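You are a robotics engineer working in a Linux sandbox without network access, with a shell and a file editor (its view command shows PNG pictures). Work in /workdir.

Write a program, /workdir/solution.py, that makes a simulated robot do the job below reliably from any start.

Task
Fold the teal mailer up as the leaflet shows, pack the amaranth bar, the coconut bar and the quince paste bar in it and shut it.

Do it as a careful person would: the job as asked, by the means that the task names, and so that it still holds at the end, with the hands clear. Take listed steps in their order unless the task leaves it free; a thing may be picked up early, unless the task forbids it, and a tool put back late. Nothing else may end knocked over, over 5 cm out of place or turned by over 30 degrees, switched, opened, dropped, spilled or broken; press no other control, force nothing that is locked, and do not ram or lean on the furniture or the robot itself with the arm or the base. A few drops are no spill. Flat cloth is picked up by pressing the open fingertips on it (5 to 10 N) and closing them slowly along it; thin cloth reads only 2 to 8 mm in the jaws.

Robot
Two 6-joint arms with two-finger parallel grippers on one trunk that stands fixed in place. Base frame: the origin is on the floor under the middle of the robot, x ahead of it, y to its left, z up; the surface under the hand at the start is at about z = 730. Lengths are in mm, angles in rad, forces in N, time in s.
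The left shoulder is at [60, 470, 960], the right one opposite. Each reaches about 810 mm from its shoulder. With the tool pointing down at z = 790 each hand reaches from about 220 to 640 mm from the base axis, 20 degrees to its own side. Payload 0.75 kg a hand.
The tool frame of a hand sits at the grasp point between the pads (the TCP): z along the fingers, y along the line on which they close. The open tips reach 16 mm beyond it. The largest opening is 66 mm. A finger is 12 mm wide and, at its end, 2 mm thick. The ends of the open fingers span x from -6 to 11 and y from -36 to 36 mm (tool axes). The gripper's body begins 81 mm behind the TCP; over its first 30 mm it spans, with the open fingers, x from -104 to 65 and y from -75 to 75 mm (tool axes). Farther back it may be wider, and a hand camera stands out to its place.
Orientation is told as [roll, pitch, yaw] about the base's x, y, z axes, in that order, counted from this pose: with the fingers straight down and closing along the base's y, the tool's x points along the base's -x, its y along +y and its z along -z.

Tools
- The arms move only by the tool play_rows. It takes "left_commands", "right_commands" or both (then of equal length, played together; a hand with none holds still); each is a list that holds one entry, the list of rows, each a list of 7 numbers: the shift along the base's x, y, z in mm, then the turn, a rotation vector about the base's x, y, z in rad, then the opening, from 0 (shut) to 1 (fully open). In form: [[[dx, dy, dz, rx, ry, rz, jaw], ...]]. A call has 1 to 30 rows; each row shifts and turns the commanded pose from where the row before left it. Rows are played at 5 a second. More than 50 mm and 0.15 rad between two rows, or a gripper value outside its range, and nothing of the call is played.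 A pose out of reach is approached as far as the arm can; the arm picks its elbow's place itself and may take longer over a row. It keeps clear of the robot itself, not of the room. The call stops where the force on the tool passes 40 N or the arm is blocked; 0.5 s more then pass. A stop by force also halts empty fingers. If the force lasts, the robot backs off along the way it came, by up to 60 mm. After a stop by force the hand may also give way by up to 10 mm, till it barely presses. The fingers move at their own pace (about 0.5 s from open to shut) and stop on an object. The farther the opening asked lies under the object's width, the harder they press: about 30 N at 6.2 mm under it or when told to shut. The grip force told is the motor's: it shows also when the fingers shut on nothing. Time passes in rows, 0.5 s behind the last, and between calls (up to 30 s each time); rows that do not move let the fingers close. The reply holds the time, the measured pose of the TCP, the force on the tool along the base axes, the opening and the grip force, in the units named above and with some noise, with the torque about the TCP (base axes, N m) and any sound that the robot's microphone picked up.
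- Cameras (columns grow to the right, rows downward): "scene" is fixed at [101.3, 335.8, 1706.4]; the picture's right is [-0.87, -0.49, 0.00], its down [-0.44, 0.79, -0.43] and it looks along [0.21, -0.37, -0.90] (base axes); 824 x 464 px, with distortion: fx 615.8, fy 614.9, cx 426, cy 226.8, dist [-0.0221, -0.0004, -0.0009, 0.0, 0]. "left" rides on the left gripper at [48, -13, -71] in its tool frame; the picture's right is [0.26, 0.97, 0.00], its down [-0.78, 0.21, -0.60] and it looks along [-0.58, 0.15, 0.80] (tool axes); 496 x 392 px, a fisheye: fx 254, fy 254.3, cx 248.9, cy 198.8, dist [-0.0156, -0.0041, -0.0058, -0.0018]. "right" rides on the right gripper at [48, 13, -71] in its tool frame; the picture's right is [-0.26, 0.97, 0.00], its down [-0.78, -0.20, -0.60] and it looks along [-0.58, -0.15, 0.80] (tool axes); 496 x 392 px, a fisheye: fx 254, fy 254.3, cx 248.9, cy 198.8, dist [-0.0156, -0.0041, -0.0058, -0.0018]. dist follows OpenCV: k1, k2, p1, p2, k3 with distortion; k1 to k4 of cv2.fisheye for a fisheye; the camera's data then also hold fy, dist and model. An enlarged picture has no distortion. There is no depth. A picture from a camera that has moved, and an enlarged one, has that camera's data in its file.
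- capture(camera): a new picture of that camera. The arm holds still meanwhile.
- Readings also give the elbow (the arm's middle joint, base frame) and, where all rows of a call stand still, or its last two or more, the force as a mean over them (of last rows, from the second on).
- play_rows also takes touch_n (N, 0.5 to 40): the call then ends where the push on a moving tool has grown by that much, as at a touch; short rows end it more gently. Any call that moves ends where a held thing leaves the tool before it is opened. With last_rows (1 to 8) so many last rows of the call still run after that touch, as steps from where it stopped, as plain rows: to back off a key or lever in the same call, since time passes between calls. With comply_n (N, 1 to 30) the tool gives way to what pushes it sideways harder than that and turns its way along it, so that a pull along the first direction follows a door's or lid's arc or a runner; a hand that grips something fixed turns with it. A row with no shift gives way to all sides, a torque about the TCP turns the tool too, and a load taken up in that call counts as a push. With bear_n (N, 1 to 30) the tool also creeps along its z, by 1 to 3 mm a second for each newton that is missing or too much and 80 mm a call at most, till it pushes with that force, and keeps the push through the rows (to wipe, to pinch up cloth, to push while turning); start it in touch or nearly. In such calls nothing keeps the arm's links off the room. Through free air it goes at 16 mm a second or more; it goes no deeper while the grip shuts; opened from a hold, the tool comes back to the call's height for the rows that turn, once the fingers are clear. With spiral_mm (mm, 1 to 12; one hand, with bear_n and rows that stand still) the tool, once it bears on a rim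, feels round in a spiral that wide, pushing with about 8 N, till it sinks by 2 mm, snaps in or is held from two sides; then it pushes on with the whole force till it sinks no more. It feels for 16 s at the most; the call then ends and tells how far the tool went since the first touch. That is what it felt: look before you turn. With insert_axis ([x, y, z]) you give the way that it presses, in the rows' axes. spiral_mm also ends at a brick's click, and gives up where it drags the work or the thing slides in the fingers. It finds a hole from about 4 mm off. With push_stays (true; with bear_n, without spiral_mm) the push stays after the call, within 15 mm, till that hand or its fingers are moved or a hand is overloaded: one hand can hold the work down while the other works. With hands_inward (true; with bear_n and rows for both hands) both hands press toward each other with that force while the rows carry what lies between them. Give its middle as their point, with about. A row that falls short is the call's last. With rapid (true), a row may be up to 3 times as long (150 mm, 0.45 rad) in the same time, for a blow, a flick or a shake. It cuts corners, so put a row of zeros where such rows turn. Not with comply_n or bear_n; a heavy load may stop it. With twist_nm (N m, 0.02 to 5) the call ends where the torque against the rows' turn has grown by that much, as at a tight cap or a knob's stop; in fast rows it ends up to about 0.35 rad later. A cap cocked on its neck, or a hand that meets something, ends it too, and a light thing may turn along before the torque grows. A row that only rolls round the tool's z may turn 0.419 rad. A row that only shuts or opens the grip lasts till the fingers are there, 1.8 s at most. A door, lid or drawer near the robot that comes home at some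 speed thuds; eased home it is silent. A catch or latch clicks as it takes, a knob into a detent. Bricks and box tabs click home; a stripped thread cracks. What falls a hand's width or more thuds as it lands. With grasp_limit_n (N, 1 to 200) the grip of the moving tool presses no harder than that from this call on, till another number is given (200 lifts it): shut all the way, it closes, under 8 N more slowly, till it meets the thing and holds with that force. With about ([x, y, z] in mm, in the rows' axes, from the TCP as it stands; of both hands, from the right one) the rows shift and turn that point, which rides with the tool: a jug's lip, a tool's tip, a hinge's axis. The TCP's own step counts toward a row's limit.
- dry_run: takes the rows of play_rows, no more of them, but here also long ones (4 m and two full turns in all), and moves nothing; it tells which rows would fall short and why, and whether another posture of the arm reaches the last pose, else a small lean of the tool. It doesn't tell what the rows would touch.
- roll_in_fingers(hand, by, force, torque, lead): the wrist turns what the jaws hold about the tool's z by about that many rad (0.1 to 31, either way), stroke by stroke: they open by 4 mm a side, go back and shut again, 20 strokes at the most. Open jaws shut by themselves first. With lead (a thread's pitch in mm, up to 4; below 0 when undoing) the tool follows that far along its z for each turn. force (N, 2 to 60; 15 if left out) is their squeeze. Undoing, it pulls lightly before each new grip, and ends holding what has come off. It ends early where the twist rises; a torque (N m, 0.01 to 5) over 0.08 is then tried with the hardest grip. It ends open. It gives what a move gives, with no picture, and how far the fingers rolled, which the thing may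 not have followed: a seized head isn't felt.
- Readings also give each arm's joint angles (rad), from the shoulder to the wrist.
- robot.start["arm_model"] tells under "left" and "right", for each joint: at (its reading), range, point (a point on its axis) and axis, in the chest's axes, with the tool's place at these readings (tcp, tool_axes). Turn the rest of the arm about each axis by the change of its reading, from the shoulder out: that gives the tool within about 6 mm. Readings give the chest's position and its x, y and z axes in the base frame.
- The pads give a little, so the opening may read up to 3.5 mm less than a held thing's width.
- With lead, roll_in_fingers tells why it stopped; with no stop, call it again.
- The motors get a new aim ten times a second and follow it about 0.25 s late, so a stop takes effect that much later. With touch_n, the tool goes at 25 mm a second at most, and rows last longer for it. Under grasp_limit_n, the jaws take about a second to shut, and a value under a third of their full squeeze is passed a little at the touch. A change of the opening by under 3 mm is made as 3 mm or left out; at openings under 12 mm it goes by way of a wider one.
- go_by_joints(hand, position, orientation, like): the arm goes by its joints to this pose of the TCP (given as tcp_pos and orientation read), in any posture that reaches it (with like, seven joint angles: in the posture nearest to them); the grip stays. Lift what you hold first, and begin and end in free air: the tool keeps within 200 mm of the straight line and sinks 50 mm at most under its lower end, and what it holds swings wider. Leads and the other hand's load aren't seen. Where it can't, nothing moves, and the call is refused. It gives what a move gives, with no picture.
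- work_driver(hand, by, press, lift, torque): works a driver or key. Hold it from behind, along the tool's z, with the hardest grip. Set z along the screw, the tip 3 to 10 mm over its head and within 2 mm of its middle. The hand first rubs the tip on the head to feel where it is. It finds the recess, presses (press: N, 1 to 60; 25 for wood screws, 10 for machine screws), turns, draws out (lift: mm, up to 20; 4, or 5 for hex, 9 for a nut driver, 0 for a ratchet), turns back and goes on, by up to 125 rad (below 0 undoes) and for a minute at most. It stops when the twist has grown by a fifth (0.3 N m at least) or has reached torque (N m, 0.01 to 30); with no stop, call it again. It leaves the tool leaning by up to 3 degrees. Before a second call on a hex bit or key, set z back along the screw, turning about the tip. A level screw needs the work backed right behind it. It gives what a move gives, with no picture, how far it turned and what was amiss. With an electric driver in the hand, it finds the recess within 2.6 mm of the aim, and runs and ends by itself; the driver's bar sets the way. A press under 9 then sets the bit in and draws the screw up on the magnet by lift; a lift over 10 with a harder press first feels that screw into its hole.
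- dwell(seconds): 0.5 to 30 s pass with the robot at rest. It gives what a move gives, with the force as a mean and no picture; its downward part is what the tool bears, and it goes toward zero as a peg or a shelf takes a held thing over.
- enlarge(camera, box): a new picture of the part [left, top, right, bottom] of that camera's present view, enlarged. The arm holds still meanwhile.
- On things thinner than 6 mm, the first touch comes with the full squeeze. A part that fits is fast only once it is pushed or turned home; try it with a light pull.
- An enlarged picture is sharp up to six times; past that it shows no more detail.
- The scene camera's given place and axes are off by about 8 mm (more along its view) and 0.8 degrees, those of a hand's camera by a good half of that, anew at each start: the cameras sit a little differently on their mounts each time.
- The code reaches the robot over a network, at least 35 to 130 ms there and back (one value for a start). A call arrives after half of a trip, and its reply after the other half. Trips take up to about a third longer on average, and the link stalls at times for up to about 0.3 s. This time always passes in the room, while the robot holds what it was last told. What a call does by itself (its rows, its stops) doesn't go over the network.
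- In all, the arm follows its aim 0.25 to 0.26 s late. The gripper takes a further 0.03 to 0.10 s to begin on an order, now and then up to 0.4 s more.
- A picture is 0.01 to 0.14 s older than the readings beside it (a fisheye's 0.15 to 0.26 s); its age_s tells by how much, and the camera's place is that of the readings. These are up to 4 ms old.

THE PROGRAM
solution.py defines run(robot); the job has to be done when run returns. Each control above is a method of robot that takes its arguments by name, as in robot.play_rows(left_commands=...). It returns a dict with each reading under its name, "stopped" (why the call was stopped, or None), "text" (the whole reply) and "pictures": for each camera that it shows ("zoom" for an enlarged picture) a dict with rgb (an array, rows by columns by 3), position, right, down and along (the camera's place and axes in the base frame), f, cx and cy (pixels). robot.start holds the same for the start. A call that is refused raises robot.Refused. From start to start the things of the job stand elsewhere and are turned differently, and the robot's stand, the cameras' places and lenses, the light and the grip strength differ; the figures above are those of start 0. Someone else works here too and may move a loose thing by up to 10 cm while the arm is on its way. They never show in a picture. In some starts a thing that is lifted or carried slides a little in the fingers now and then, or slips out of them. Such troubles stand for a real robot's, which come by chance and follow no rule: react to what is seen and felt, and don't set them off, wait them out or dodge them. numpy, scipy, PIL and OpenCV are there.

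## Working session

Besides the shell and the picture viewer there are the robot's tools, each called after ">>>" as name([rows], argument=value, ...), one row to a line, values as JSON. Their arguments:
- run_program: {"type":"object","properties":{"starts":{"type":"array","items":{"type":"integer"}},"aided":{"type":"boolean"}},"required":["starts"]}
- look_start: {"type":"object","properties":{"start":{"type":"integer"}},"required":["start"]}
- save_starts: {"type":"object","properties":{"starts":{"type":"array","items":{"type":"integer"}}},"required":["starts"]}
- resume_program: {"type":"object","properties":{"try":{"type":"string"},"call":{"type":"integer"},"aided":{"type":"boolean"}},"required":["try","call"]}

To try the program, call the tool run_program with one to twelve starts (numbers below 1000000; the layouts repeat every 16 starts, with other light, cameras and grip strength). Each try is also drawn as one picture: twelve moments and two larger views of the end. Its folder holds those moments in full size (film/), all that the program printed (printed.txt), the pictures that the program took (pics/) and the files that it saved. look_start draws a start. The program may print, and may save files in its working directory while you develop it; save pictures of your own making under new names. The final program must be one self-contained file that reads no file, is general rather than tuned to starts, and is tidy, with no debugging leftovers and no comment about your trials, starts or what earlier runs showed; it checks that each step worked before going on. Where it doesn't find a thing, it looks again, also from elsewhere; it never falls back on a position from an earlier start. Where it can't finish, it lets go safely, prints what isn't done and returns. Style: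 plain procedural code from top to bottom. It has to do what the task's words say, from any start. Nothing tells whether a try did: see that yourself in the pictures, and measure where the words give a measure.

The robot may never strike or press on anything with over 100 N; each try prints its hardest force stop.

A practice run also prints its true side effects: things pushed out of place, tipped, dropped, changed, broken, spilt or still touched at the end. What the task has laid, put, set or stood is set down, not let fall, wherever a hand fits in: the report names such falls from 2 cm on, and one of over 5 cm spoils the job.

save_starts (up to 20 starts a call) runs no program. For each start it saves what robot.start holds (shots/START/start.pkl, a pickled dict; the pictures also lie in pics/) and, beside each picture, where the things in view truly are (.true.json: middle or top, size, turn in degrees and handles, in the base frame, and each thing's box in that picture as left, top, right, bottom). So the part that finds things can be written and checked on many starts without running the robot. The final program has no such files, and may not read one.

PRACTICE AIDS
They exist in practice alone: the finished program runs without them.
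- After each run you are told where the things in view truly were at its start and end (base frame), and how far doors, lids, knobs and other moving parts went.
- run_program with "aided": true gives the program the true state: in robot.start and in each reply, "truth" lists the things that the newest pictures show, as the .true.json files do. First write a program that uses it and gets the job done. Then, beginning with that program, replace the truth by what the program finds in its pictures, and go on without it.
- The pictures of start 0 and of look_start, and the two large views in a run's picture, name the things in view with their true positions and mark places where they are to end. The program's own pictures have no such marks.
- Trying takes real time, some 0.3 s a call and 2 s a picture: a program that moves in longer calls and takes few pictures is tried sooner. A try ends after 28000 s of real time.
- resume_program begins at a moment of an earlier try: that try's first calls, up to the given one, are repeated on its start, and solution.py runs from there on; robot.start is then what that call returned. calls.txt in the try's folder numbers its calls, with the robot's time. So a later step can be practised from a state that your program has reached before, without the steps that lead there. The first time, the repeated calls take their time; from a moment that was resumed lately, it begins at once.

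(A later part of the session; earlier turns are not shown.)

```bash
cd /workdir; cat src/e_drag.py src/f_fold.py dev/harness.py dev/dry.py
```

```text
# ---------------------------------------------------------------- moving the mailer on the table

FACING = -np.pi / 2                             # the lid points away from the robot
PLATFORM = 262.                                 # nearer than this the hands meet the robot's platform
TRAILING = 9.                                   # how far a dragging fingertip stays behind its command
PRESS_SPOTS = [(-178, 0), (178, 0), (-113, 0), (113, 0), (-100, 80), (100, 80), (0, 236), (0, 160), (-50, -82), (50, -82), (0, 0)]


def in_easy_reach(hand, tip, turn):
    try:
        return joints_for(hand, tip, turn)[1] < SHOULDER_STOP - .05
    except GiveUp:
        return False


def pressing_turn(hand, tips):
    """The least outward lean at which the hand reaches all these places; None if there is none."""
    for lean in (18, 24, 30, 36):
        turn = leaning(lean, 100 * SIDE[hand], 180 - 40 * SIDE[hand])
        if all(tip[0] > PLATFORM + 15 and in_easy_reach(hand, tip, turn) for tip in tips[[0, len(tips) // 2, -1]]):
            return turn
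    return None


def drag_plan(centre, angle, spots):
    """For each hand a spot to press, its way and the hand's turn, to slide the mailer to a new place."""
    parts = np.linspace(0, 1, int(max(np.linalg.norm(centre - box.centre) / 9, abs(angle) / .05)) + 2)
    ways = [np.array([box.centre + (centre - box.centre) * part + about_z(angle * part) @ box.turn @ [*spot, 0]
                      for part in parts]) for spot in spots]
    usable = {hand: [(way, turn) for way in ways for turn in [pressing_turn(hand, way)] if turn is not None]
              for hand in SIDE}
    pairs = [(np.linalg.norm(a[0][0] - b[0][0]), {LEFT: a, RIGHT: b}) for a in usable[LEFT] for b in usable[RIGHT]
             if (a[0] - b[0])[:, 1].min() > 110 and np.linalg.norm(a[0][0] - b[0][0]) > 175]
    return max(pairs, key=lambda pair: pair[0])[1] if pairs else None


def drag(plan):
    travel_both({hand: (way[0] + 45 * UP, turn, 0) for hand, (way, turn) in plan.items()})
    play({hand: rows_to(hand, way[0] + 1.5 * UP, step=12) for hand, (way, _) in plan.items()})
    rows = {}
    for hand, (way, _) in plan.items():
        last = way[-1] - way[-2]
        slack = last * min(TRAILING, 3 * np.linalg.norm(way[-1] - way[0])) / (np.linalg.norm(last) + 1e-6)
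        shifts = [np.zeros(3)] * 5 + list(np.diff(way, axis=0)) + [slack / 2] * 2 + [np.zeros(3)]
        rows[hand] = [[*map(float, shift), 0., 0., 0., 0.] for shift in shifts]
    play(rows, bear_n=6)
    for hand in SIDE:
        sb(hand, 'dragged'); note('   way end', in_box(plan[hand][0][-1]))
    play({hand: [[*map(float, 12 * UP - np.array(part[-2][:3]) * .5), 0., 0., 0., 0.]] * 5 for hand, part in rows.items()})
    for hand in SIDE:
        resync(hand)


def find_again(radius, turn):
    box.centre, box.turn, quality = search_mailer(scene_view(), world.scene_camera,
                                                  np.radians(np.arange(-turn, turn + 1, 3)), radius)
    return watch()


def slide_to(x, y, spots=PRESS_SPOTS, near=8, square=3):
    """Slide the mailer, lid away from the robot, to this place, with a fingertip of each hand on it."""
    goal = np.array([x, y, box.centre[2]])
    for _ in range(7):
        angle = (FACING - heading(box.turn) + np.pi) % (2 * np.pi) - np.pi
        if np.linalg.norm(goal - box.centre) < near and abs(angle) < np.radians(square):
            return
        for turned, shifted in ((1, 1), (.5, 0), (.3, 0), (.5, .5), (0, 1), (.15, 0)):
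            centre = box.centre + shifted * (goal - box.centre)
            plan = drag_plan(centre, turned * angle, spots) if abs(turned * angle) < 1 else None
            if plan:
                break
        else:
            raise GiveUp('the mailer lies where the hands can not slide it')
        drag(plan)
        box.centre, box.turn = centre, about_z(turned * angle) @ box.turn
        tell(f'aimed {turned} {shifted}')
        find_again(80, 30)
        tell('dragged')
    raise GiveUp('the mailer does not slide to the working place')


# ---------------------------------------------------------------- raising panels

def toe(turn, jaw):
    """From between the fingers' ends to the lowest corner of the lower finger."""
    corners = np.array([(x, y * (jaw * OPENING / 2 + .5), 0) for x in (-5, 5) for y in (-1, 1)]) @ turn.T
    weights = np.exp(2 * (corners[:, 2].min() - corners[:, 2]))
    return weights @ corners / weights.sum()


def hold(hand, spot, turn, force=14):
    """Press the shut fingertips on a flat part of the mailer."""
    point = at(*own(hand, *spot, HALF_CARD))
    travel(hand, point - 95 * turn[:, 2], turn, 0)
    place_tip(hand, point - 9 * turn[:, 2], tries=1)
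    touch_down(hand, point - toe(turn, 0), force)
    sb(hand, 'hold')


def toe_to_edge(hand, edge, out, force):
    """Set the lower finger on the table outside an edge and slide it in till it pushes on the edge."""
    arm = arms[hand]
    reach, foot = toe(arm.turn, arm.jaw), np.array([*edge[:2], box.centre[2] - HALF_CARD])
    place_tip(hand, foot + 8 * out + 8 * UP - reach)
    arm.offset = arm.offset + (foot[2] - reach[2] - touch_down(hand, foot + 8 * out - reach, 2.5)) * UP
    play({hand: rows_to(hand, push=-6 * UP) + rows_to(hand, foot - reach, push=-2.5 * out - 6 * UP, step=4)
          + rows_to(hand, push=-force * out - 6 * UP)})
    st(hand, 'pushing', pic=False)


def swing(hand, way, pushes, step=9):
    """Lead the lower finger's end through these points."""
    reach = toe(arms[hand].turn, arms[hand].jaw)
    return play({hand: [row for point, push in zip(way, pushes)
                        for row in rows_to(hand, point - reach, push=push, step=step)]})


def prise(hand, creases, panel, edge, top, force):
    """Push on a flat panel's edge and carry it up; once it has slipped off, it stays a little raised."""
    outward = np.cross(UP, PANELS[panel].axis)
    parts = np.linspace(0, 1, 7)
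    poses = [{crease: part * top / len(creases) for crease in creases} for part in parts]
    way = [on_panel(panel, edge, angles) for angles in poses]
    frames = [box.turn @ panel_frames({**box.angles, **angles})[panel][0] for angles in poses]
    toe_to_edge(hand, way[0], frames[0] @ outward, force)
    swing(hand, way[1:], [force * frame @ (.2 * part * UP - (1 + .3 * part) * outward)
                          for part, frame in zip(parts[1:], frames[1:])], 6); world.robot.capture(camera=hand); st(hand, 'prising')
    move(hand, way[-1] + frames[-1] @ (12 * outward - 12 * UP) - toe(arms[hand].turn, arms[hand].jaw), push=np.zeros(3), step=14)


def behind(hand, panel, edge, angles, depth):
    """Where the lower finger's end is when it lies `depth` behind a panel's edge, and the way it pushes."""
    frame = box.turn @ panel_frames({**box.angles, **angles})[panel][0]
    inward, normal = frame @ np.cross(PANELS[panel].axis, UP), frame[:, 2]
    along = arms[hand].turn[:, 2] - frame @ PANELS[panel].axis * (arms[hand].turn[:, 2] @ frame @ PANELS[panel].axis)
    point = on_panel(panel, edge, angles) + depth * (unit(along) if along @ normal < 0 else inward)
    return np.array([*point[:2], max(point[2], box.centre[2] + 1)]), normal


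def touching(panel, point, angles, turn, gap=0, fingers=(-1, 1)):
    """Where a finger's end is, or both shut, when it lies against a panel's outside and ends over this point."""
    edges = np.array([(x, side * y, -up) for up in range(0, 64, 3) for side in fingers
                      for x in (-5 - .339 * up, 5 + .209 * up) for y in (.088 * up, 1 + .408 * up)])
    edges = edges @ turn.T @ box.turn @ panel_frames({**box.angles, **angles})[panel][0] + point
    over = edges[inside(PANELS[panel].outline, edges), 2]
    return on_panel(panel, point - (over.max(initial=0) + HALF_CARD + gap) * UP, angles)

# ---- dev harness
import builtins, pickle, traceback, copy
np.set_printoptions(precision=1, suppress=True, linewidth=220)
_log = open('log.txt', 'w'); TRUTH = {}; REC = []; LEADLOG = []
def note(*a): builtins.print(*a, file=_log, flush=True)
SHORT = {'back wall': 'back', 'front wall': 'front', 'lid': 'lid', 'tuck flap': 'tuck'}
for _h in SIDE:
    for _c, _d in (('outer wall', 'outer'), ('wall top', 'top'), ('inner wall', 'inner'), ('front ear', 'front ear'), ('back ear', 'back ear'), ('lid wing', 'wing')): SHORT[_h + ' ' + _c] = _h + ' ' + _d
def true_angles(): return {SHORT[k[12:]]: t['now'] for k, t in TRUTH.items() if 'now' in t and k[12:] in SHORT}
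class Spy:
    def __init__(s, r, n=0):
        s.r, s.n, s.start, s.Refused = r, n, r.start, r.Refused; s.keep(r.start)
    def keep(s, r):
        for t in r.get('truth') or []: TRUTH[t['name']] = t
    def __getattr__(s, k):
        def f(**kw):
            s.n += 1; r = getattr(s.r, k)(**kw); s.keep(r)
            if k in ('capture', 'enlarge'):
                cam = kw['camera']
                try: pose = world.scene_camera if cam == 'scene' else hand_camera(cam)
                except Exception: pose = None
                REC.append(dict(n=s.n, kind=k, cam=cam, pose=pose, box=copy.deepcopy(vars(box)), truth=copy.deepcopy(TRUTH), fresh=[t['name'] for t in r.get('truth') or []], tips={h: tip_pose(h) for h in SIDE}, jaws={h: arms[h].jaw for h in SIDE}))
            else:
                for l in r['text'].split('\n'):
                    if not l.startswith(('left', 'right', 'chest', 'clock', 'stops so')) and l.strip(): note('  TEXT', s.n, l[:200])
            return r
        return f
def short(a): return ' '.join(f"{''.join(w[0] for w in k.split()[:-1]).upper()}{k.split()[-1]}={v:.0f}" for k, v in a.items() if abs(v) > 1.5)
def tell(tag=''):
    m = TRUTH.get('teal mailer')
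    note(f'[{world.robot.n} t={world.reply["clock"]:.0f}]', tag, '| est', box.centre[:2], round(np.degrees(heading(box.turn)), 1), short(box.angles), *(('| true', m['centre'][:2], m['yaw'], m['tilt'], short(true_angles())) if m else ()))
def snap(tag='', use=True):
    pic = mailer_zoom(40)
    if use and TRUTH: box.angles = true_angles()
    n = watch(picture=pic); tell(f'{tag} ({n})')
def sb(hand, tag=''):
    note('  ', tag, hand[0], 'tip', in_box(tip_pose(hand)[0]), 'plan', in_box(tip_pose(hand, arms[hand].joints)[0]), 'F', np.array(world.reply[hand + '_ft_force']) @ box.turn, 'w', world.reply[hand + '_width'])
def checkpoint(name):
    w = {k: v for k, v in vars(world).items() if k not in ('robot', 'reply')}
    pickle.dump(dict(world=w, box=vars(box), arms={h: vars(a) for h, a in arms.items()}, n=world.robot.n, truth=TRUTH), open(name + '.pkl', 'wb')); note('CHECKPOINT', name, 'after call', world.robot.n, 'clock', world.reply['clock'])
def resume(robot, path):
    d = pickle.load(open('/workdir/runs/' + path + '.pkl', 'rb')); TRUTH.update(d['truth'])
    vars(world).update(d['world']); vars(box).update(d['box'])
    for h in arms: vars(arms[h]).update(d['arms'][h])
    world.robot, world.reply = robot, robot.start; robot.n = d['n']
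def run(robot):
    try: body(Spy(robot))
    except Exception: note(traceback.format_exc())
    finally: pickle.dump(REC, open('rec.pkl', 'wb')); pickle.dump(LEADLOG, open('lead.pkl', 'wb'))

import os
START = int(os.getcwd().split('start')[-1].split('_')[0])
def st(hand, tag, use=False, pic=True):
    (snap(tag, use=use) if pic else note('  ', tag)); p = in_box(tip_pose(hand)[0] + toe(arms[hand].turn, arms[hand].jaw)); note('      toe', p, 'tip', in_box(tip_pose(hand)[0]), 'plan', in_box(tip_pose(hand, arms[hand].joints)[0]), 'F', np.array(world.reply[hand + '_ft_force']) @ box.turn, 'w', world.reply[hand + '_width'])

def guard():
    m = TRUTH['teal mailer']; d = np.linalg.norm(np.array(m['centre'][:2]) - world.__dict__.setdefault('home', np.array(m['centre'][:2])))
    if d > 12 or abs(m['yaw'] + 90) > 6: raise GiveUp('box moved')
# offline walk through solution.py: reach, joint ranges and clearances (panels as in box.angles)
import os,sys,io,re
os.makedirs('/tmp/dry_start15',exist_ok=True); os.chdir('/tmp/dry_start15')
exec(open('/workdir/solution.py').read())
EXPECT=eval(sys.argv[1]) if len(sys.argv)>1 else {}
_s=open('/workdir/dev/pl.py').read(); _g={'np':np,'SIDE':SIDE}
exec(_s[_s.index('def boxes'):_s.index('def _pp')],_g); exec(_s[_s.index('def hand_pts'):_s.index('def tcp')],_g)
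_s=open('/workdir/dev/pl2.py').read(); _g.update(PANELS=PANELS,inside=inside,panel_frames=panel_frames); exec(_s[_s.index('def _pp():'):_s.index('def T(')],_g)
ROWS=[]; _row=row_to
def row_to(hand,joints,jaw,push):
    ROWS.append((hand,joints,jaw)); return _row(hand,joints,jaw,push)
def read_joints(h): return arms[h].joints
def read_pose(h): return forward(h,arms[h].joints)
def learn_leads(h): pass
def resync(h): pass
def play(rows,**o):
    P,L=_g['cloud'](box.angles); P=P@box.turn.T+box.centre
    for h in rows:
        R=[r for r in ROWS if r[0]==h]; b=f=(99,''); hh=fl=pl=99
        for _,q,jaw in R:
            tip,T=tip_pose(h,q); p=tip-T@TIP; Q=(P-p)@T; d=_g['body_d'](h,Q)-1.5; i,j=np.unravel_index(d.argmin(),d.shape)
            b=min(b,(round(d.min()),_g['BN'][j]+'/'+_g['NAMES'][L[i]])); d=np.minimum(_g['fing_d'](Q,jaw*66,1),_g['fing_d'](Q,jaw*66,-1))-1.5
            f=min(f,(round(d.min()),_g['NAMES'][L[d.argmin()]])); H=_g['hand_pts'](h,jaw*66)@T.T+p; fl=min(fl,round(H[:-48,2].min()-730)); pl=min(pl,round(np.maximum(H[:,0]-182,H[:,2]-836).min()))
            o2=OTHER[h]; t2,T2=tip_pose(o2,arms[o2].joints); Q=(H-(t2-T2@TIP))@T2; w=arms[o2].jaw*66
            hh=min(hh,round(min(_g['body_d'](o2,Q).min(),_g['fing_d'](Q,w,1).min(),_g['fing_d'](Q,w,-1).min())))
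        if not R: continue
        q=np.array([r[1] for r in R]); who='>'.join(fr.name for fr in traceback.extract_stack()[3:-1] if fr.name not in('travel_both','move','<listcomp>'))
        bad=b[0]<8 or hh<12 or pl<15 or fl<20 or q[:,4].min()<.28 or np.abs(q[:,[3,5]]).max()>2.75 or q[:,4].max()>2.1 or (f[0]<5 and ('travel' in who or 'lift' in who))
        if bad or '-v' in sys.argv: builtins.print(h[0],who,len(R),'body',b,'fing',f,'hand',hh,'low',fl,'plat',pl,'q2 %.2f q3 %.2f q5 %.2f q4 %.1f q6 %.1f'%(q[:,1].max(),q[:,2].min(),q[:,4].min(),np.abs(q[:,3]).max(),np.abs(q[:,5]).max()))
    ROWS.clear(); return True
def look(*a,**k): return True
def wait(s): pass
def st(hand,tag,use=False,pic=True):
    box.angles={**box.angles,**EXPECT.get(tag,{})}; builtins.print('--',tag)
def snap(tag='',use=True): st(None,tag)
def guard(): pass
def sb(*a): pass
def shot(h,tag): st(h,tag)
def note(*a): pass
def checkpoint(n): pass
class Fake: start={'clock':0,'text':'','stopped':None,'left_width':9,'right_width':9}; Refused=Exception; capture=lambda *a,**k:0
body(Fake())
```

```bash
cd /workdir; for f in f3 f4 f7 f11 f12 f13; do echo "#### $f"; cat dev/$f.py; done
```

```text
#### f3

def st(hand, tag):
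    snap(tag, use=False); p = in_box(tip_pose(hand)[0] + toe(arms[hand].turn, arms[hand].jaw)); note('      toe', p, 'F', np.array(world.reply[hand + '_ft_force']) @ box.turn)
def body(robot):
    resume(robot, '022_start15/c1')
    stand_aside(RIGHT)
    hold(LEFT, (-10, 135), tool(32, 200, -60), 16)
    turn = tool(28, 0, 180, (8, 90)); o = toe(turn, 1); edge = np.array([30, 262.9, -1.5])
    travel(RIGHT, at(30, 272, 45) - o, turn, 1); look(RIGHT)
    out = box.turn[:, 1]
    toe_to_edge(RIGHT, at(*edge), out, 11)
    A = np.arange(8, 49, 8)
    swing(RIGHT, [on_panel('tuck', edge, {'tuck': a}) for a in A], [-11 * out + 1.5 * UP for a in A]); st(RIGHT, 'pass 1')
    move(RIGHT, on_panel('tuck', edge + (0, 16, 0), {'tuck': 40}) - o, push=0 * UP); snap('released')
    out = box.turn[:, 1]
    toe_to_edge(RIGHT, on_panel('tuck', edge), out, 4)
    for A in (np.arange(10, 61, 10), np.arange(70, 121, 10), np.arange(130, 181, 10)):
        swing(RIGHT, [on_panel('tuck', (30, np.interp(a, [10, 50], [260, 250]), -1.5), {'tuck': a}) + 1.5 * UP * (a > 170) * 2 for a in A],
          [4 * box.turn @ [0, -np.sin(np.radians(a + 20 * (a < 70))), np.cos(np.radians(a + 20 * (a < 70)))] for a in A]); st(RIGHT, 'pass 2')
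    wait(20); st(RIGHT, 'dwelt')
    A = np.arange(170, 79, -15)
    swing(RIGHT, [on_panel('tuck', (30, 252, -3), {'tuck': a}) for a in A], [0 * UP for a in A], 14); lift(RIGHT, 25); snap('tuck done')
    lift(LEFT, 40); hold(LEFT, (-15, 15), tool(28, 190, -70), 14); checkpoint('c2')
    turn = tool(25, 0, 180, (18, 90)); o = toe(turn, 1); edge = np.array([30, 211.4, -1.5])
    travel(RIGHT, at(30, 225, 75) - o, turn, 1); look(RIGHT)
    out = box.turn[:, 1]
    toe_to_edge(RIGHT, at(*edge), out, 4); st(RIGHT, 'in')
    for A in (np.arange(4, 17, 4), np.arange(20, 41, 5), np.arange(50, 81, 10), np.arange(90, 111, 10)):
        swing(RIGHT, [on_panel('lid', (30, np.interp(a, [12, 30, 60], [211, 203, 190]), -1.5), {'back': a, 'lid': 0}) for a in A],
              [-out * np.interp(a, [15, 30], [4, 1.5]) + UP * (a < 60) for a in A], 14); st(RIGHT, 'back')
    A = np.arange(100, 39, -15)
    swing(RIGHT, [on_panel('lid', (30, 200, -4), {'back': a, 'lid': 0}) for a in A], [0 * UP for a in A], 25); snap('back done')
    checkpoint('c3')
#### f4

def st(hand, tag, use=False):
    snap(tag, use=use); p = in_box(tip_pose(hand)[0] + toe(arms[hand].turn, arms[hand].jaw)); note('      toe', p, 'F', np.array(world.reply[hand + '_ft_force']) @ box.turn)
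def body(robot):
    resume(robot, '026_start15/c2')
    lift(LEFT, 40); hold(LEFT, (-25, -10), tool(25, 180, -30), 14)
    turn = tool(25, 0, 180, (18, 90)); o = toe(turn, 1); edge = np.array([30, 211.4, -1.5])
    travel(RIGHT, at(30, 225, 75) - o, turn, 1); look(RIGHT)
    prise(RIGHT, 'back', 'lid', edge, 38, 4, 1); st(RIGHT, 'prised', True); look(RIGHT)
    out = box.turn[:, 1]; a0 = box.angles['back']; l0 = box.angles['lid']
    p0 = behind(RIGHT, 'lid', edge, {}, 18)[0]
    move(RIGHT, p0 + 14 * out - o, step=14); st(RIGHT, 'ready')
    for A in (np.arange(a0, 25, 5), np.arange(30, 51, 10), np.arange(60, 71, 10)):
        W = [behind(RIGHT, 'lid', edge, {'back': a, 'lid': l0 + min(10, a - a0)}, 18) for a in A]
        swing(RIGHT, [w[0] for w in W], [1.5 * w[1] for w in W], 14); st(RIGHT, 'back')
    W = [behind(RIGHT, 'lid', edge, {'back': a}, 18) for a in (60, 50, 42)]
    swing(RIGHT, [w[0] for w in W], [0 * w[1] for w in W], 25); lift(RIGHT, 50); lift(LEFT, 70); st(RIGHT, 'back done', True)
    checkpoint('c3')
    stand_aside()
    slide_to(380, -60, [(-178, 30), (178, 30), (-113, 30), (113, 30)])
    stand_aside(); snap('S2'); checkpoint('c4')
    hold(LEFT, (-25, 35), tool(28, 165, -30), 16)
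    turn = tool(8, 0, 0, (14, -90)); o = toe(turn, 1); edge = np.array([42, -110.1, -1.5])
    travel(RIGHT, at(42, -120, 45) - o, turn, 1); look(RIGHT)
    prise(RIGHT, 'front', 'front', edge, 48, 11); st(RIGHT, 'prised', True)
    out = -box.turn[:, 1]
    toe_to_edge(RIGHT, on_panel('front', edge), out, 4)
    for A in (np.arange(10, 61, 10), np.arange(70, 121, 10), np.arange(130, 181, 10)):
        rows = []
        for a in A:
            turn = tool(8, 0, 0, (np.interp(a, [60, 170], [14, 24]), -90))
            p, n = behind(RIGHT, 'front', edge, {'front': a}, 12)
            rows += rows_to(RIGHT, p + 3 * UP * (a > 170) - toe(turn, 1), turn, push=4 * n, step=9)
        play({RIGHT: rows}); st(RIGHT, 'front')
    wait(3)
    W = [behind(RIGHT, 'front', edge + (0, 0, -2), {'front': a}, 10) for a in np.arange(170, 69, -15)]
    swing(RIGHT, [w[0] for w in W], [0 * w[1] for w in W], 14); lift(RIGHT, 40); st(RIGHT, 'front done', True)
    checkpoint('c5')
#### f7

def fold_ear(hand, end, top=148, seconds=10):
    name, turn = f'{hand} {end} ear', tool(hand, 44, -20, -48)
    spot = own(hand, 118, 85.5 if end == 'back' else -85.5)
    first = box.angles.get(name, 0)
    travel(hand, touching(name, spot, {}, turn, 8) - 60 * turn[:, 2], turn, 0); look(hand)
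    place_tip(hand, touching(name, spot, {}, turn, 8), tries=1)
    move(hand, *[touching(name, spot, {name: e}, turn) for e in np.linspace(first, top, 8)], step=9); st(hand, name)
    wait(seconds)
    move(hand, *[touching(name, spot, {name: e}, turn, 3) for e in (125, 100, 75)], step=12); draw_back(hand, 70); st(hand, name + ' off', True)
def body(robot):
    resume(robot, '030_start15/c5')
    turn = tool(RIGHT, 38, 0, 0, (8, 90)); o = toe(turn, 1); edge = np.array([15, 211.4, -1.5])
    a0 = box.angles['back']; l0 = box.angles['lid']; out = box.turn[:, 1]
    p0 = behind(RIGHT, 'lid', edge, {}, 18)[0]
    travel(RIGHT, at(110, 60, 190), turn, 1)
    travel(RIGHT, p0 + 8 * out - 85 * turn[:, 2] - o, turn, 1); look(RIGHT)
    p0 = behind(RIGHT, 'lid', edge, {}, 18)[0]
    place_tip(RIGHT, p0 + 8 * out - o, tries=1)
    for A in (np.arange(a0, 91, 8), np.arange(98, 147, 8)):
        W = [behind(RIGHT, 'lid', edge, {'back': a, 'lid': l0 + min(10, (a - a0) / 3)}, np.interp(a, [25, 70], [16, 26])) for a in A]
        swing(RIGHT, [w[0] for w in W], [1.5 * w[1] for w in W], 14); st(RIGHT, 'back')
    wait(30); wait(10); st(RIGHT, 'dwelt')
    W = [behind(RIGHT, 'lid', edge + (0, 0, -2), {'back': a}, 20) for a in np.arange(143, 78, -12)]
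    swing(RIGHT, [w[0] for w in W], [0 * w[1] for w in W], 20); lift(RIGHT, 60); st(RIGHT, 'back done', True)
    stand_aside(RIGHT); lift(LEFT, 90)
    checkpoint('c6')
    for hand in (RIGHT, LEFT):
        hold(OTHER[hand], (42, -8), tool(OTHER[hand], 22, -18, 90), 16)
        fold_ear(hand, 'back'); fold_ear(hand, 'front')
        draw_back(OTHER[hand], 95)
    checkpoint('c7')
#### f11

def fold_ear(hand, end, seconds=15):
    name, turn = f'{hand} {end} ear', tool(hand, 45, -27, -54) if end == 'back' else tool(hand, 43, -10, -50)
    def place(e, gap=0):
        return touching(name, own(hand, 118, (51.5 + np.interp(e, [30, 110], [12, 34])) * (1 if end == 'back' else -1)), {name: e}, turn, gap)
    first = box.angles.get(name, 0)
    travel(hand, place(first, 8) - 70 * turn[:, 2], turn, 0); look(hand)
    place_tip(hand, place(first, 8), tries=1)
    move(hand, *[place(e) for e in np.linspace(first, 70, 4)], step=9); 
    move(hand, *[place(e) for e in np.linspace(90, 155, 4)], step=9)
    wait(seconds)
    move(hand, *[place(e, 3) for e in (130, 105, 80)], step=12); draw_back(hand, 70); st(hand, name + ' off', True); guard()

def sweep(hand, crease, panel, spot, turn, top, back_to):
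    first = box.angles.get(crease, 0)
    def place(e, gap=0): return touching(panel, spot, {crease: e}, turn, gap)
    travel(hand, place(first, 8) - 60 * turn[:, 2], turn, 0); look(hand)
    place_tip(hand, place(first, 8), tries=1)
    move(hand, *[place(e) for e in np.linspace(first, top, 4)], step=9)
    move(hand, place(back_to, 3), step=12); draw_back(hand, 60); st(hand, crease + ' off', True); guard()
def rolled(hand, outer, roll):
    top = min(roll / 2 + max(0, roll - 20) / 2, 92)
    return {hand + ' outer': outer, hand + ' top': top, hand + ' inner': roll - top}
def side(hand):
    inner, y = hand + ' inner', -27
    turn = tool(hand, 10, 0, 90); edge = own(hand, 205.6, y, -1.5); out = box.turn @ own(hand, 1, 0)
    travel(hand, at(*own(hand, 200, y, 70)), turn, .6); look(hand)
    prise(hand, [hand + ' top', inner], inner, edge, 56, 9); world.robot.capture(camera=hand); st(hand, 'prised', True); guard()
    a0 = box.angles[hand + ' outer']; r0 = box.angles[hand + ' top'] + box.angles[inner]
    if r0 < 3: raise GiveUp('flat')
    turn = tool(hand, 18, 0, 90, (10, -90))
    move(hand, behind(hand, inner, edge, {}, 15)[0] + 14 * out - toe(turn, .6), turn=turn, step=14)
    for part in ([(a, r0 + min(20, a - a0)) for a in np.linspace(a0, 45, 5)], [(60, 32), (75, 34), (90, 35)], [(90, 45), (90, 58)]):
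        W = [behind(hand, inner, edge, rolled(hand, *p), 15) for p in part]
        swing(hand, [w[0] for w in W], [1.5 * w[1] for w in W], 12); world.robot.capture(camera=hand); st(hand, 'up'); guard()
    wait(5)
    W = [behind(hand, inner, edge + (0, 0, -3), rolled(hand, *p), 12) for p in ((90, 45), (70, 35), (48, 30))]
    swing(hand, [w[0] for w in W], [0 * UP] * 3, 16); lift(hand, 40); world.robot.capture(camera=hand); st(hand, 'up off', True); guard()
    checkpoint('c8')

def roll(hand):
    inner, y, s = hand + ' inner', -18, SIDE[hand]
    spot = own(hand, 191, y); o0 = box.angles[hand + ' outer']; r0 = box.angles[hand + ' top'] + box.angles[inner]
    def pose(outer, r, gap=0, jaw=.88):
        turn = tool(hand, np.interp(r, [50, 95, 135, 165], [14, 8, 6, 0]), 0, 90, (10, -90))
        end = touching(inner, spot, rolled(hand, outer, r), turn, gap, (s,))
        if r > 95: jaw = (np.interp(r, [95, 170], [92, 86]) - abs(in_box(end)[0])) / OPENING
        return end - s * turn[:, 1] * jaw * OPENING / 2, turn, jaw
    if o0 < 25: raise GiveUp('low')
    tip, turn, jaw = pose(o0, r0, 12)
    travel(hand, tip + 45 * UP + 12 * box.turn @ own(hand, 1, 0), turn, jaw); look(hand)
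    place_tip(hand, *pose(o0, r0, 12), tries=1); st(hand, 'roll ready')
    for part in ([((o0 + 90) / 2, r0 + 5), (90, r0 + 10), (90, 65), (90, 90)], [(90, 105), (90, 120), (90, 135)], [(90, 150), (90, 165)]):
        play({hand: [row for p in part for row in rows_to(hand, *pose(*p), step=7)]}, grasp_limit_n=20); world.robot.capture(camera=hand); st(hand, 'roll'); guard()
    play({hand: rows_to(hand, at(*own(hand, 80, y, 20)), jaw=.1, step=4) + rows_to(hand, jaw=0) * 5}); world.robot.capture(camera=hand); st(hand, 'pinched')
    checkpoint('c9')
    play({hand: rows_to(hand, jaw=.45) * 4}); lift(hand, 70); world.robot.capture(camera=hand); st(hand, 'let go', True)
def body(robot):
    resume(robot, '036_start15/c7b')
    move(RIGHT, push=-23 * UP)
    side(LEFT)
    roll(LEFT)
#### f12
def shot(hand, tag):
    time.sleep(.2); world.robot.capture(camera=hand); a = true_angles()
    note(tag, {k[5:]: round(a[k], 1) for k in (hand + ' outer', hand + ' top', hand + ' inner', hand + ' front ear', hand + ' back ear')}, TRUTH['teal mailer']['centre'][:2], TRUTH['teal mailer']['yaw'], 'grip', world.reply.get(hand + '_gripper_force')); st(hand, '', pic=False)
def rolled(hand, outer, roll):
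    return {hand + ' outer': outer, hand + ' top': .4 * roll, hand + ' inner': .6 * roll}
def roll(hand):
    inner, y, s = hand + ' inner', -16, SIDE[hand]
    spot = own(hand, 172, y); o0 = box.angles[hand + ' outer']; r0 = box.angles[hand + ' top'] + box.angles[inner]
    def pose(outer, r, gap=0, jaw=.42):
        turn = tool(hand, 20, 0, 90, (10, -90))
        return touching(inner, spot, rolled(hand, outer, r), turn, gap, (s,)) - s * turn[:, 1] * jaw * OPENING / 2, turn, jaw
    def astride(x, z, width, lean):
        turn = tool(hand, lean, 0, 90, (10, -90))
        return at(*own(hand, x, y, z)) - s * turn[:, 1] * width / 2, turn, width / OPENING
    tip, turn, jaw = pose(o0, r0, 12)
    travel(hand, tip + 45 * UP + 22 * box.turn @ own(hand, 1, 0), turn, jaw); look(hand)
    place_tip(hand, *pose(o0, r0, 12), tries=1)
    play({hand: [row for p in [((o0 + 88) / 2, r0 + 5), (86, r0 + 12)] for row in rows_to(hand, *pose(*p), step=7)]}, grasp_limit_n=20); shot(hand, 'landed')
    for tag, part in (('near', [(71, 72, 28, 20, 5)]), ('plunge 0', [(70, 61, 28, 20, 9)]), ('plunge 1', [(70, 49, 24, 14, 9)]), ('plunge 2', [(70, 36, 19, 6, 7)]), ('plunge 3', [(72, 24, 15, 0, 5)])):
        play({hand: [row for *p, f in part for row in rows_to(hand, *astride(*p), push=-f * UP, step=4)]}); shot(hand, tag)
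    play({hand: rows_to(hand, at(*own(hand, 80, y, 19)), jaw=.1, step=3) + rows_to(hand, jaw=0) * 5}); shot(hand, 'pinched')
    checkpoint('c9')
    move(hand, push=-22 * UP); shot(hand, 'down')
    move(hand, push=0 * UP)
    play({hand: rows_to(hand, jaw=.4) * 4}); shot(hand, 'open')
def body(robot):
    resume(robot, '041_start15/c8')
    roll(LEFT)
#### f13
def shot(hand, tag):
    time.sleep(.2); world.robot.capture(camera=hand); a = true_angles()
    note(tag, {k[5:]: round(a[k], 1) for k in (hand + ' outer', hand + ' top', hand + ' inner', hand + ' front ear', hand + ' back ear')}, TRUTH['teal mailer']['centre'][:2], TRUTH['teal mailer']['yaw'], 'grip', world.reply.get(hand + '_gripper_force')); st(hand, '', pic=False)
def rolled(hand, outer, roll):
    return {hand + ' outer': outer, hand + ' top': .4 * roll, hand + ' inner': .6 * roll}
def roll(hand):
    inner, y, s = hand + ' inner', -16, SIDE[hand]
    spot = own(hand, 172, y); o0 = box.angles[hand + ' outer']; r0 = box.angles[hand + ' top'] + box.angles[inner]
    def pose(outer, r, gap=0, jaw=.42):
        turn = tool(hand, 20, 0, 90, (10, -90))
        return touching(inner, spot, rolled(hand, outer, r), turn, gap, (s,)) - s * turn[:, 1] * jaw * OPENING / 2, turn, jaw
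    def astride(x, z, width, lean):
        turn = tool(hand, lean, 0, 90, (10, -90))
        return at(*own(hand, x, y, z)) - s * turn[:, 1] * width / 2, turn, width / OPENING
    tip, turn, jaw = pose(o0, r0, 12)
    travel(hand, tip + 45 * UP + 22 * box.turn @ own(hand, 1, 0), turn, jaw); look(hand)
    place_tip(hand, *pose(o0, r0, 12), tries=1)
    play({hand: [row for p in [((o0 + 88) / 2, r0 + 5), (86, r0 + 12)] for row in rows_to(hand, *pose(*p), step=7)]}, grasp_limit_n=20); shot(hand, 'landed')
    for tag, part in (('near', [(71, 72, 28, 20, 5)]), ('plunge 0', [(70, 61, 28, 20, 9)]), ('plunge 1', [(70, 49, 24, 14, 9)]), ('plunge 2', [(70, 36, 19, 6, 7)]), ('plunge 3', [(72, 24, 15, 0, 5)])):
        play({hand: [row for *p, f in part for row in rows_to(hand, *astride(*p), push=-f * UP, step=4)]}); shot(hand, tag)
    play({hand: rows_to(hand, at(*own(hand, 80, y, 19)), jaw=.1, step=3) + rows_to(hand, jaw=0) * 5}); shot(hand, 'pinched')
    checkpoint('c9')
    move(hand, push=-22 * UP); shot(hand, 'down')
    move(hand, push=0 * UP)
    play({hand: rows_to(hand, jaw=.4) * 4}); shot(hand, 'open')
def peek(hand, p, tag):
    if 'fish' not in vars(world): world.fish = world.robot.capture(camera=hand)['pictures'][hand]
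    u, v = project(world.fish, p, hand_camera(hand))[0]
    time.sleep(.2)
    world.robot.enlarge(camera=hand, box=[float(u - 55), float(v - 44), float(u + 55), float(v + 44)])
    a = true_angles(); A = {k: a[k] for k in (hand + ' outer', hand + ' top', hand + ' inner')}
    note(tag, list(A.values()), 'tab', np.round(in_box(on_panel(hand + ' inner', own(hand, 209.2, 0), A)), 2).tolist(), 'grip', world.reply.get(hand + '_gripper_force')); st(hand, '', pic=False)
def body(robot):
    resume(robot, '044_start15/c9'); hand = LEFT; y = -16; P = at(*own(hand, 72, 0, 3))
    move(RIGHT, push=-15 * UP)
    play({hand: rows_to(hand, jaw=.45, push=0 * UP) + rows_to(hand) * 2})
    move(hand, at(*own(hand, 71, y - 8, 16)), step=4); peek(hand, P, 'low')
    play({hand: rows_to(hand, at(*own(hand, 76, y - 8, 16)), jaw=.25, step=2)}); peek(hand, P, 'half')
    play({hand: rows_to(hand, at(*own(hand, 79, y - 8, 15)), jaw=0, step=2) + rows_to(hand) * 6}, grasp_limit_n=5); peek(hand, P, 'pinch 5')
    for g in (7, 10, 14, 20, 30):
        play({hand: rows_to(hand, push=-g * .7 * UP) + rows_to(hand) * 6}, grasp_limit_n=g); peek(hand, P, f'pinch {g}')
    move(hand, push=-28 * UP); peek(hand, P, 'down 28')
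    move(hand, push=0 * UP)
    play({hand: rows_to(hand, jaw=.4) * 4}); peek(hand, P, 'open'); checkpoint('c10')
```

```bash
cd /workdir; for f in lib2 pl2 opt p9 hand mont; do echo "#### $f"; cat dev/$f.py; done; cat dev/exp1.txt; ls runs | tail -5; ls runs/047_start15 runs/047_start15/*|head -80
```

```text
#### lib2
import sys,glob,pickle,json
def note(*a): print(*a)
for _f in('a_geom','b_arm','c_see'): exec(open(f'/workdir/src/{_f}.py').read())
np.set_printoptions(precision=2,suppress=True,linewidth=200)
def load_pic(path):
    path=path[:-4] if path.endswith('.png') else path
    d=json.load(open(path+'.json')); d['rgb']=cv2.imread(path+'.png')[...,::-1].copy(); return d
def overlay(pic,cam,ang,col=(255,0,0),im=None,k=1):
    im=cv2.resize(pic['rgb'],None,fx=k,fy=k,interpolation=cv2.INTER_CUBIC) if im is None else im
    for q in edge_pixels(pic,cam,ang)[1]: cv2.circle(im,tuple(np.round((q+.5)*k-.5).astype(int)),1,col,-1)
    return im
def out(ims,cols=2,f='/tmp/a.png'):
    h=max(i.shape[0] for i in ims); w=max(i.shape[1] for i in ims); W=np.zeros((h*((len(ims)+cols-1)//cols),w*cols,3),np.uint8)
    for k,i in enumerate(ims): W[k//cols*h:k//cols*h+i.shape[0],k%cols*w:k%cols*w+i.shape[1]]=i
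    cv2.imwrite(f,W[...,::-1])
#### pl2
exec(open('/workdir/dev/lib2.py').read()); exec(open('/workdir/src/f_fold.py').read())
import itertools
np.set_printoptions(precision=0,suppress=True,linewidth=200)
box.centre=np.zeros(3); box.turn=np.eye(3); box.angles={}
_s=open('/workdir/dev/pl.py').read()
exec(_s[_s.index('def boxes'):_s.index('def _pp')]); exec(_s[_s.index('def hand_pts'):_s.index('def tcp')])
def _pp():
    o={}
    for n,p in PANELS.items():
        poly=p.outline; lo,hi=poly.min(0),poly.max(0); g=np.array(np.meshgrid(np.arange(lo[0]+2,hi[0],8),np.arange(lo[1]+2,hi[1],8))).reshape(2,-1).T; g=g[inside(poly,g)]
        e=[a+(b-a)*t for a,b in zip(poly,np.roll(poly,-1,0)) for t in np.arange(0,1,4/np.linalg.norm(b-a))]
        g=np.vstack([g,e]); o[n]=np.column_stack([g,0*g[:,0]])
    return o
PP=_pp(); NAMES=list(PP)
def cloud(ang):
    T=panel_frames(ang); return np.vstack([PP[n]@T[n][0].T+T[n][1] for n in NAMES]),np.concatenate([[i]*len(PP[n]) for i,n in enumerate(NAMES)])
def T(lean,toward,spin,l2=0,t2=0): return tool(RIGHT,lean,toward,spin,(l2,t2))
def S(p,ang,jaw=0,tg=(),usetoe=True): return (np.array(p,float),cloud(ang),jaw,tg,usetoe)
MC=about_z(-np.pi/2)
def tcp(p,R,jaw,usetoe=True): return np.array(p,float)-(toe(R,jaw) if usetoe else 0)-R@TIP
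def assess(h,steps,Rs,c=(380,-60),other=None):
    o=dict(body=(99,''),fing=(99,''),floor=999,plat=999,q5=9,q2=0,q6=0,q4=0,hand=99,deep=0,ymin=999,ymax=-999); c=np.array([*c,731.])
    if not isinstance(Rs,list): Rs=[Rs]*len(steps)
    for k,((tip,(P,L),jaw,tg,ut),R) in enumerate(zip(steps,Rs)):
        w=jaw*66; p=tcp(tip,R,jaw,ut); q=(P-p)@R; near=np.abs(q).max(1)<200; q=q[near]; l=L[near]
        d=body_d(h,q)-1.5
        if d.size and d.min()<o['body'][0]: i,j=np.unravel_index(d.argmin(),d.shape); o['body']=(round(d.min()),f'{BN[j]}/{NAMES[l[i]]}@{k}')
        d=np.minimum(fing_d(q,w,1),fing_d(q,w,-1))-1.5; t=np.isin(l,[NAMES.index(n) for n in tg])
        if (~t).any() and d[~t].min()<o['fing'][0]: o['fing']=(round(d[~t].min()),f'{NAMES[l[~t][d[~t].argmin()]]}@{k}')
        if t.any(): o['deep']=min(o['deep'],round(d[t].min()))
        H=hand_pts(h,w)@R.T+p; o['floor']=min(o['floor'],round(H[:-48,2].min())); W=H@MC.T+c
        low=W[W[:,2]<780]
        if len(low): o['ymin']=min(o['ymin'],round(low[:,1].min())); o['ymax']=max(o['ymax'],round(low[:,1].max()))
        o['plat']=min(o['plat'],round(np.maximum(W[:,0]-182,W[:,2]-836).min()))
        if other is not None:
            h2,t2,R2,j2=other; q=(H-tcp(t2,R2,j2))@R2; o['hand']=min(o['hand'],round(min(body_d(h2,q).min(),fing_d(q,j2*66,1).min(),fing_d(q,j2*66,-1).min())))
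        qq=inverse(h,MC@p+c,MC@R)
        if qq is None or qq[2]<.4: o['q2']=2
        else: o['q2']=max(o['q2'],round(qq[1],2)); o['q5']=min(o['q5'],round(qq[4],2),round(2.4-qq[4],2)); o['q6']=max(o['q6'],round(abs(qq[5]),1)); o['q4']=max(o['q4'],round(abs(qq[3]),1))
    return o
def score(o,low=15,fing=1.5,deep=99): return min(o['body'][0],o['fing'][0]*fing+8,o['floor']-low+10,o['plat'],(1.22-o['q2'])*200,(o['q5']-.25)*100,(2.9-o['q6'])*50,(2.8-o['q4'])*50,o['hand']-10,(o['deep']+deep)*5+10)
def search(h,steps,*grids,top=5,low=15,fing=1.5,deep=99,**kw):
    out=[]
    for g in itertools.product(*grids):
        o=assess(h,steps,T(*g),**kw); out.append((round(score(o,low,fing,deep)),g,o))
    out.sort(key=lambda v:-v[0])
    for s,a,o in out[:top]: show(a,o,s)
def show(a,o,s=''): print(s,a,' '.join(f'{k}={v[0]}({v[1]})' if isinstance(v,tuple) else f'{k}={v}' for k,v in o.items()))
SP=range(-180,180,30)
#### opt
exec(open('/workdir/dev/pl2.py').read())
from scipy.optimize import differential_evolution
def fine(o,low=15,ylim=-285):
    return min(o['body'][0],o['fing'][0]*1.5+8,o['floor']-low+10,o['plat']-10,(1.22-o['q2'])*200,(o['q5']-.25)*100,(2.9-o['q6'])*50,(2.8-o['q4'])*50,o['hand']-10,(o['ymin']-ylim)*.5+10)
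def optimise(f,bounds,n=25,seed=0,pop=10,**kw):
    r=differential_evolution(lambda x:-fine(f(x),**kw),bounds,maxiter=n,popsize=pop,seed=seed,tol=0,polish=False)
    show(np.round(r.x,1),f(r.x),round(-r.fun)); return r.x
#### p9
exec(open('/workdir/dev/opt.py').read())
base={'tuck':104,'front':84,'back':84,'lid':8}
C=(375,-50)
b2={**base,'right back ear':90,'right front ear':90,'left back ear':88,'left front ear':88}
st=[S((0,0,0),b2,0,('floor',))]
P=[(LEFT,(-80,-18,25),T(0,0,90,10,-90),.15),(LEFT,(-28,-18,90),T(14,180,90,10,-90),.6),(LEFT,(-62,-18,55),T(5,180,90,10,-90),.8)]
def fh(x):
    s=[(np.array([x[3],x[4],1.5]),)+st[0][1:]]
    O=[assess(RIGHT,s,T(*x[:3]),c=C,other=p) for p in P]; o=O[0]; o['hand']=min(k['hand'] for k in O); o['h']=[k['hand'] for k in O]; return o
for sp in ((-230,-130),(40,140),(-130,40)): optimise(fh,[(5,45),(-100,30),sp,(0,55),(-30,20)],n=16,pop=8)
#### hand
FG=[8.5,-1.55,17.3,.99,.209,.408,.339,.088,-.08]
def mount0(h):
    s=1 if h=='left' else -1
    R=np.array([[.2559*s,-.7758,-.5767],[.9667,.2054*s,.1526*s],[0,-.5966,.8025]]); u,_,vt=np.linalg.svd(R)
    return np.array([48.2,-12.75*s,-70.6]),u@vt
def fpts(g,w):
    xa,xb,za,t,d1x,d1y,d2x,d2y,g0=g; P=[];D=[]
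    for s in(1,-1):
        y=w/2+g0
        for a in np.linspace(2,36,18): P.append([xa+d1x*a,s*(y+t+d1y*a),za-a]); D.append([d1x,s*d1y,-1])
        for a in np.linspace(.15,.85,7): P.append([xa+(xb-xa)*a,s*y,za]); D.append([1,0,0])
        for a in np.linspace(2,44,18): P.append([xb-d2x*a,s*(y+d2y*a),za-a]); D.append([d2x,-s*d2y,1])
    return np.array(P),np.array(D)
def cpose(h,x):
    t,R=mount0(h); return t+x[:3],rv(x[3:])@R
def fit_mount(h,p,w):
    from scipy.optimize import least_squares
    P,D=fpts(FG,w)
    def normals(x):
        pose=cpose(h,x); u=project(p,P,pose); tg=project(p,P+D*.1,pose)-u; tg/=np.linalg.norm(tg,axis=1)[:,None]
        n=np.column_stack([tg[:,1],-tg[:,0]]); c=np.repeat([u[:43].mean(0),u[43:].mean(0)],43,0); n*=np.sign(((u-c)*n).sum(1))[:,None]
        return u,n
    V=cv2.GaussianBlur(p['rgb'].astype(np.float32).max(2),(0,0),.6); G=np.log(V+30); best=None
    for dz in(-9,-4.5,0,4.5,9):
      for dx in np.arange(-10,10.1,1.25):
        for dy in np.arange(-10,10.1,1.25):
            x=np.r_[mount0(h)[1]@[dx,dy,dz],0,0,0]; u,n=normals(x)
            sc=np.nansum(np.clip(sample(G,(u+3*n)[None])-sample(G,(u-3*n)[None]),-.5,.5))
            if best is None or sc>best[0]: best=(sc,x)
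    x=best[1]
    for rg in(7,4,2,2):
        u,n=normals(x); s=np.arange(-rg-1,rg+1.1,.5)
        c=sample(V,u[:,None]+n[:,None]*s[None,:,None]); gr=np.nan_to_num(c[:,2:]-c[:,:-2]); i=np.clip(gr.argmax(1),1,gr.shape[1]-2); a=np.arange(len(i))
        g0,g1,g2=gr[a,i-1],gr[a,i],gr[a,i+1]; off=s[1:-1][i]+.5*np.clip(.5*(g0-g2)/np.minimum(g0-2*g1+g2,-1e-6),-1,1); ok=g1>8; tg=u+n*off[:,None]
        o=least_squares(lambda x:np.r_[((project(p,P,cpose(h,x))-tg)*n).sum(1)*ok,x/[4,4,4,.004,.004,.004]*.5],x,loss='cauchy',f_scale=max(.7,rg/5),x_scale=[1,1,1,.005,.005,.005]); x=o.x
    print('mount',h,x[:3].round(1),np.degrees(x[3:]).round(2),np.median(abs(o.fun[:86])).round(2))
    return cpose(h,x)
#### mont
import sys,glob,re
from PIL import Image, ImageDraw
# usage: mont.py run cols width pattern...
run=sorted(glob.glob(f'/workdir/runs/{sys.argv[1]}*'))[-1]; cols=int(sys.argv[2]); w=int(sys.argv[3])
fs=[]
for p in sys.argv[4:]: fs+=sorted(glob.glob(f'{run}/{p}'))
ims=[Image.open(f).convert('RGB') for f in fs]
ims=[i.resize((w,round(i.height*w/i.width)),Image.LANCZOS) for i in ims]
h=max(i.height for i in ims); rows=(len(ims)+cols-1)//cols
W=Image.new('RGB',(w*cols,h*rows))
for k,(i,f) in enumerate(zip(ims,fs)):
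    ImageDraw.Draw(i).text((3,3),f.split('/')[-1][:-4],fill=(255,0,0),font_size=14); W.paste(i,(k%cols*w,k//cols*h))
W.save('/tmp/a.png'); print(len(fs),W.size)
{'right back ear off':{'right back ear':88,'back':70},'right front ear off':{'right front ear':88,'front':74},'left back ear off':{'left back ear':88},'left front ear off':{'left front ear':88,'front':70,'back':65},'front off':{'front':83},'back off':{'back':84},'prised':{'left top':0,'left inner':13,'left outer':0},'up off':{'left outer':48,'left top':22,'left inner':10}}
043_start15
044_start15
045_start15
046_start15
047_start15
runs/047_start15/c10.pkl
runs/047_start15/calls.txt
runs/047_start15/film.png
runs/047_start15/lead.pkl
runs/047_start15/log.txt
runs/047_start15/printed.txt
runs/047_start15/rec.pkl
runs/047_start15/solution.py

runs/047_start15:
c10.pkl
calls.txt
film
film.png
lead.pkl
log.txt
pics
printed.txt
rec.pkl
solution.py

runs/047_start15/film:
00_531s.png
01_531s.png
02_531s.png
03_531s.png
04_531s.png
05_531s.png
06_558s.png
07_558s.png
08_558s.png
09_558s.png
10_558s.png
11_558s.png

runs/047_start15/pics:
315_left.json
315_left.png
319_left.json
319_left.png
320_zoom.json
320_zoom.png
322_zoom.json
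322_zoom.png
324_zoom.json
324_zoom.png
326_zoom.json
326_zoom.png
328_zoom.json
328_zoom.png
330_zoom.json
330_zoom.png
332_zoom.json
332_zoom.png
334_zoom.json
334_zoom.png
336_zoom.json
336_zoom.png
339_zoom.json
339_zoom.png
```

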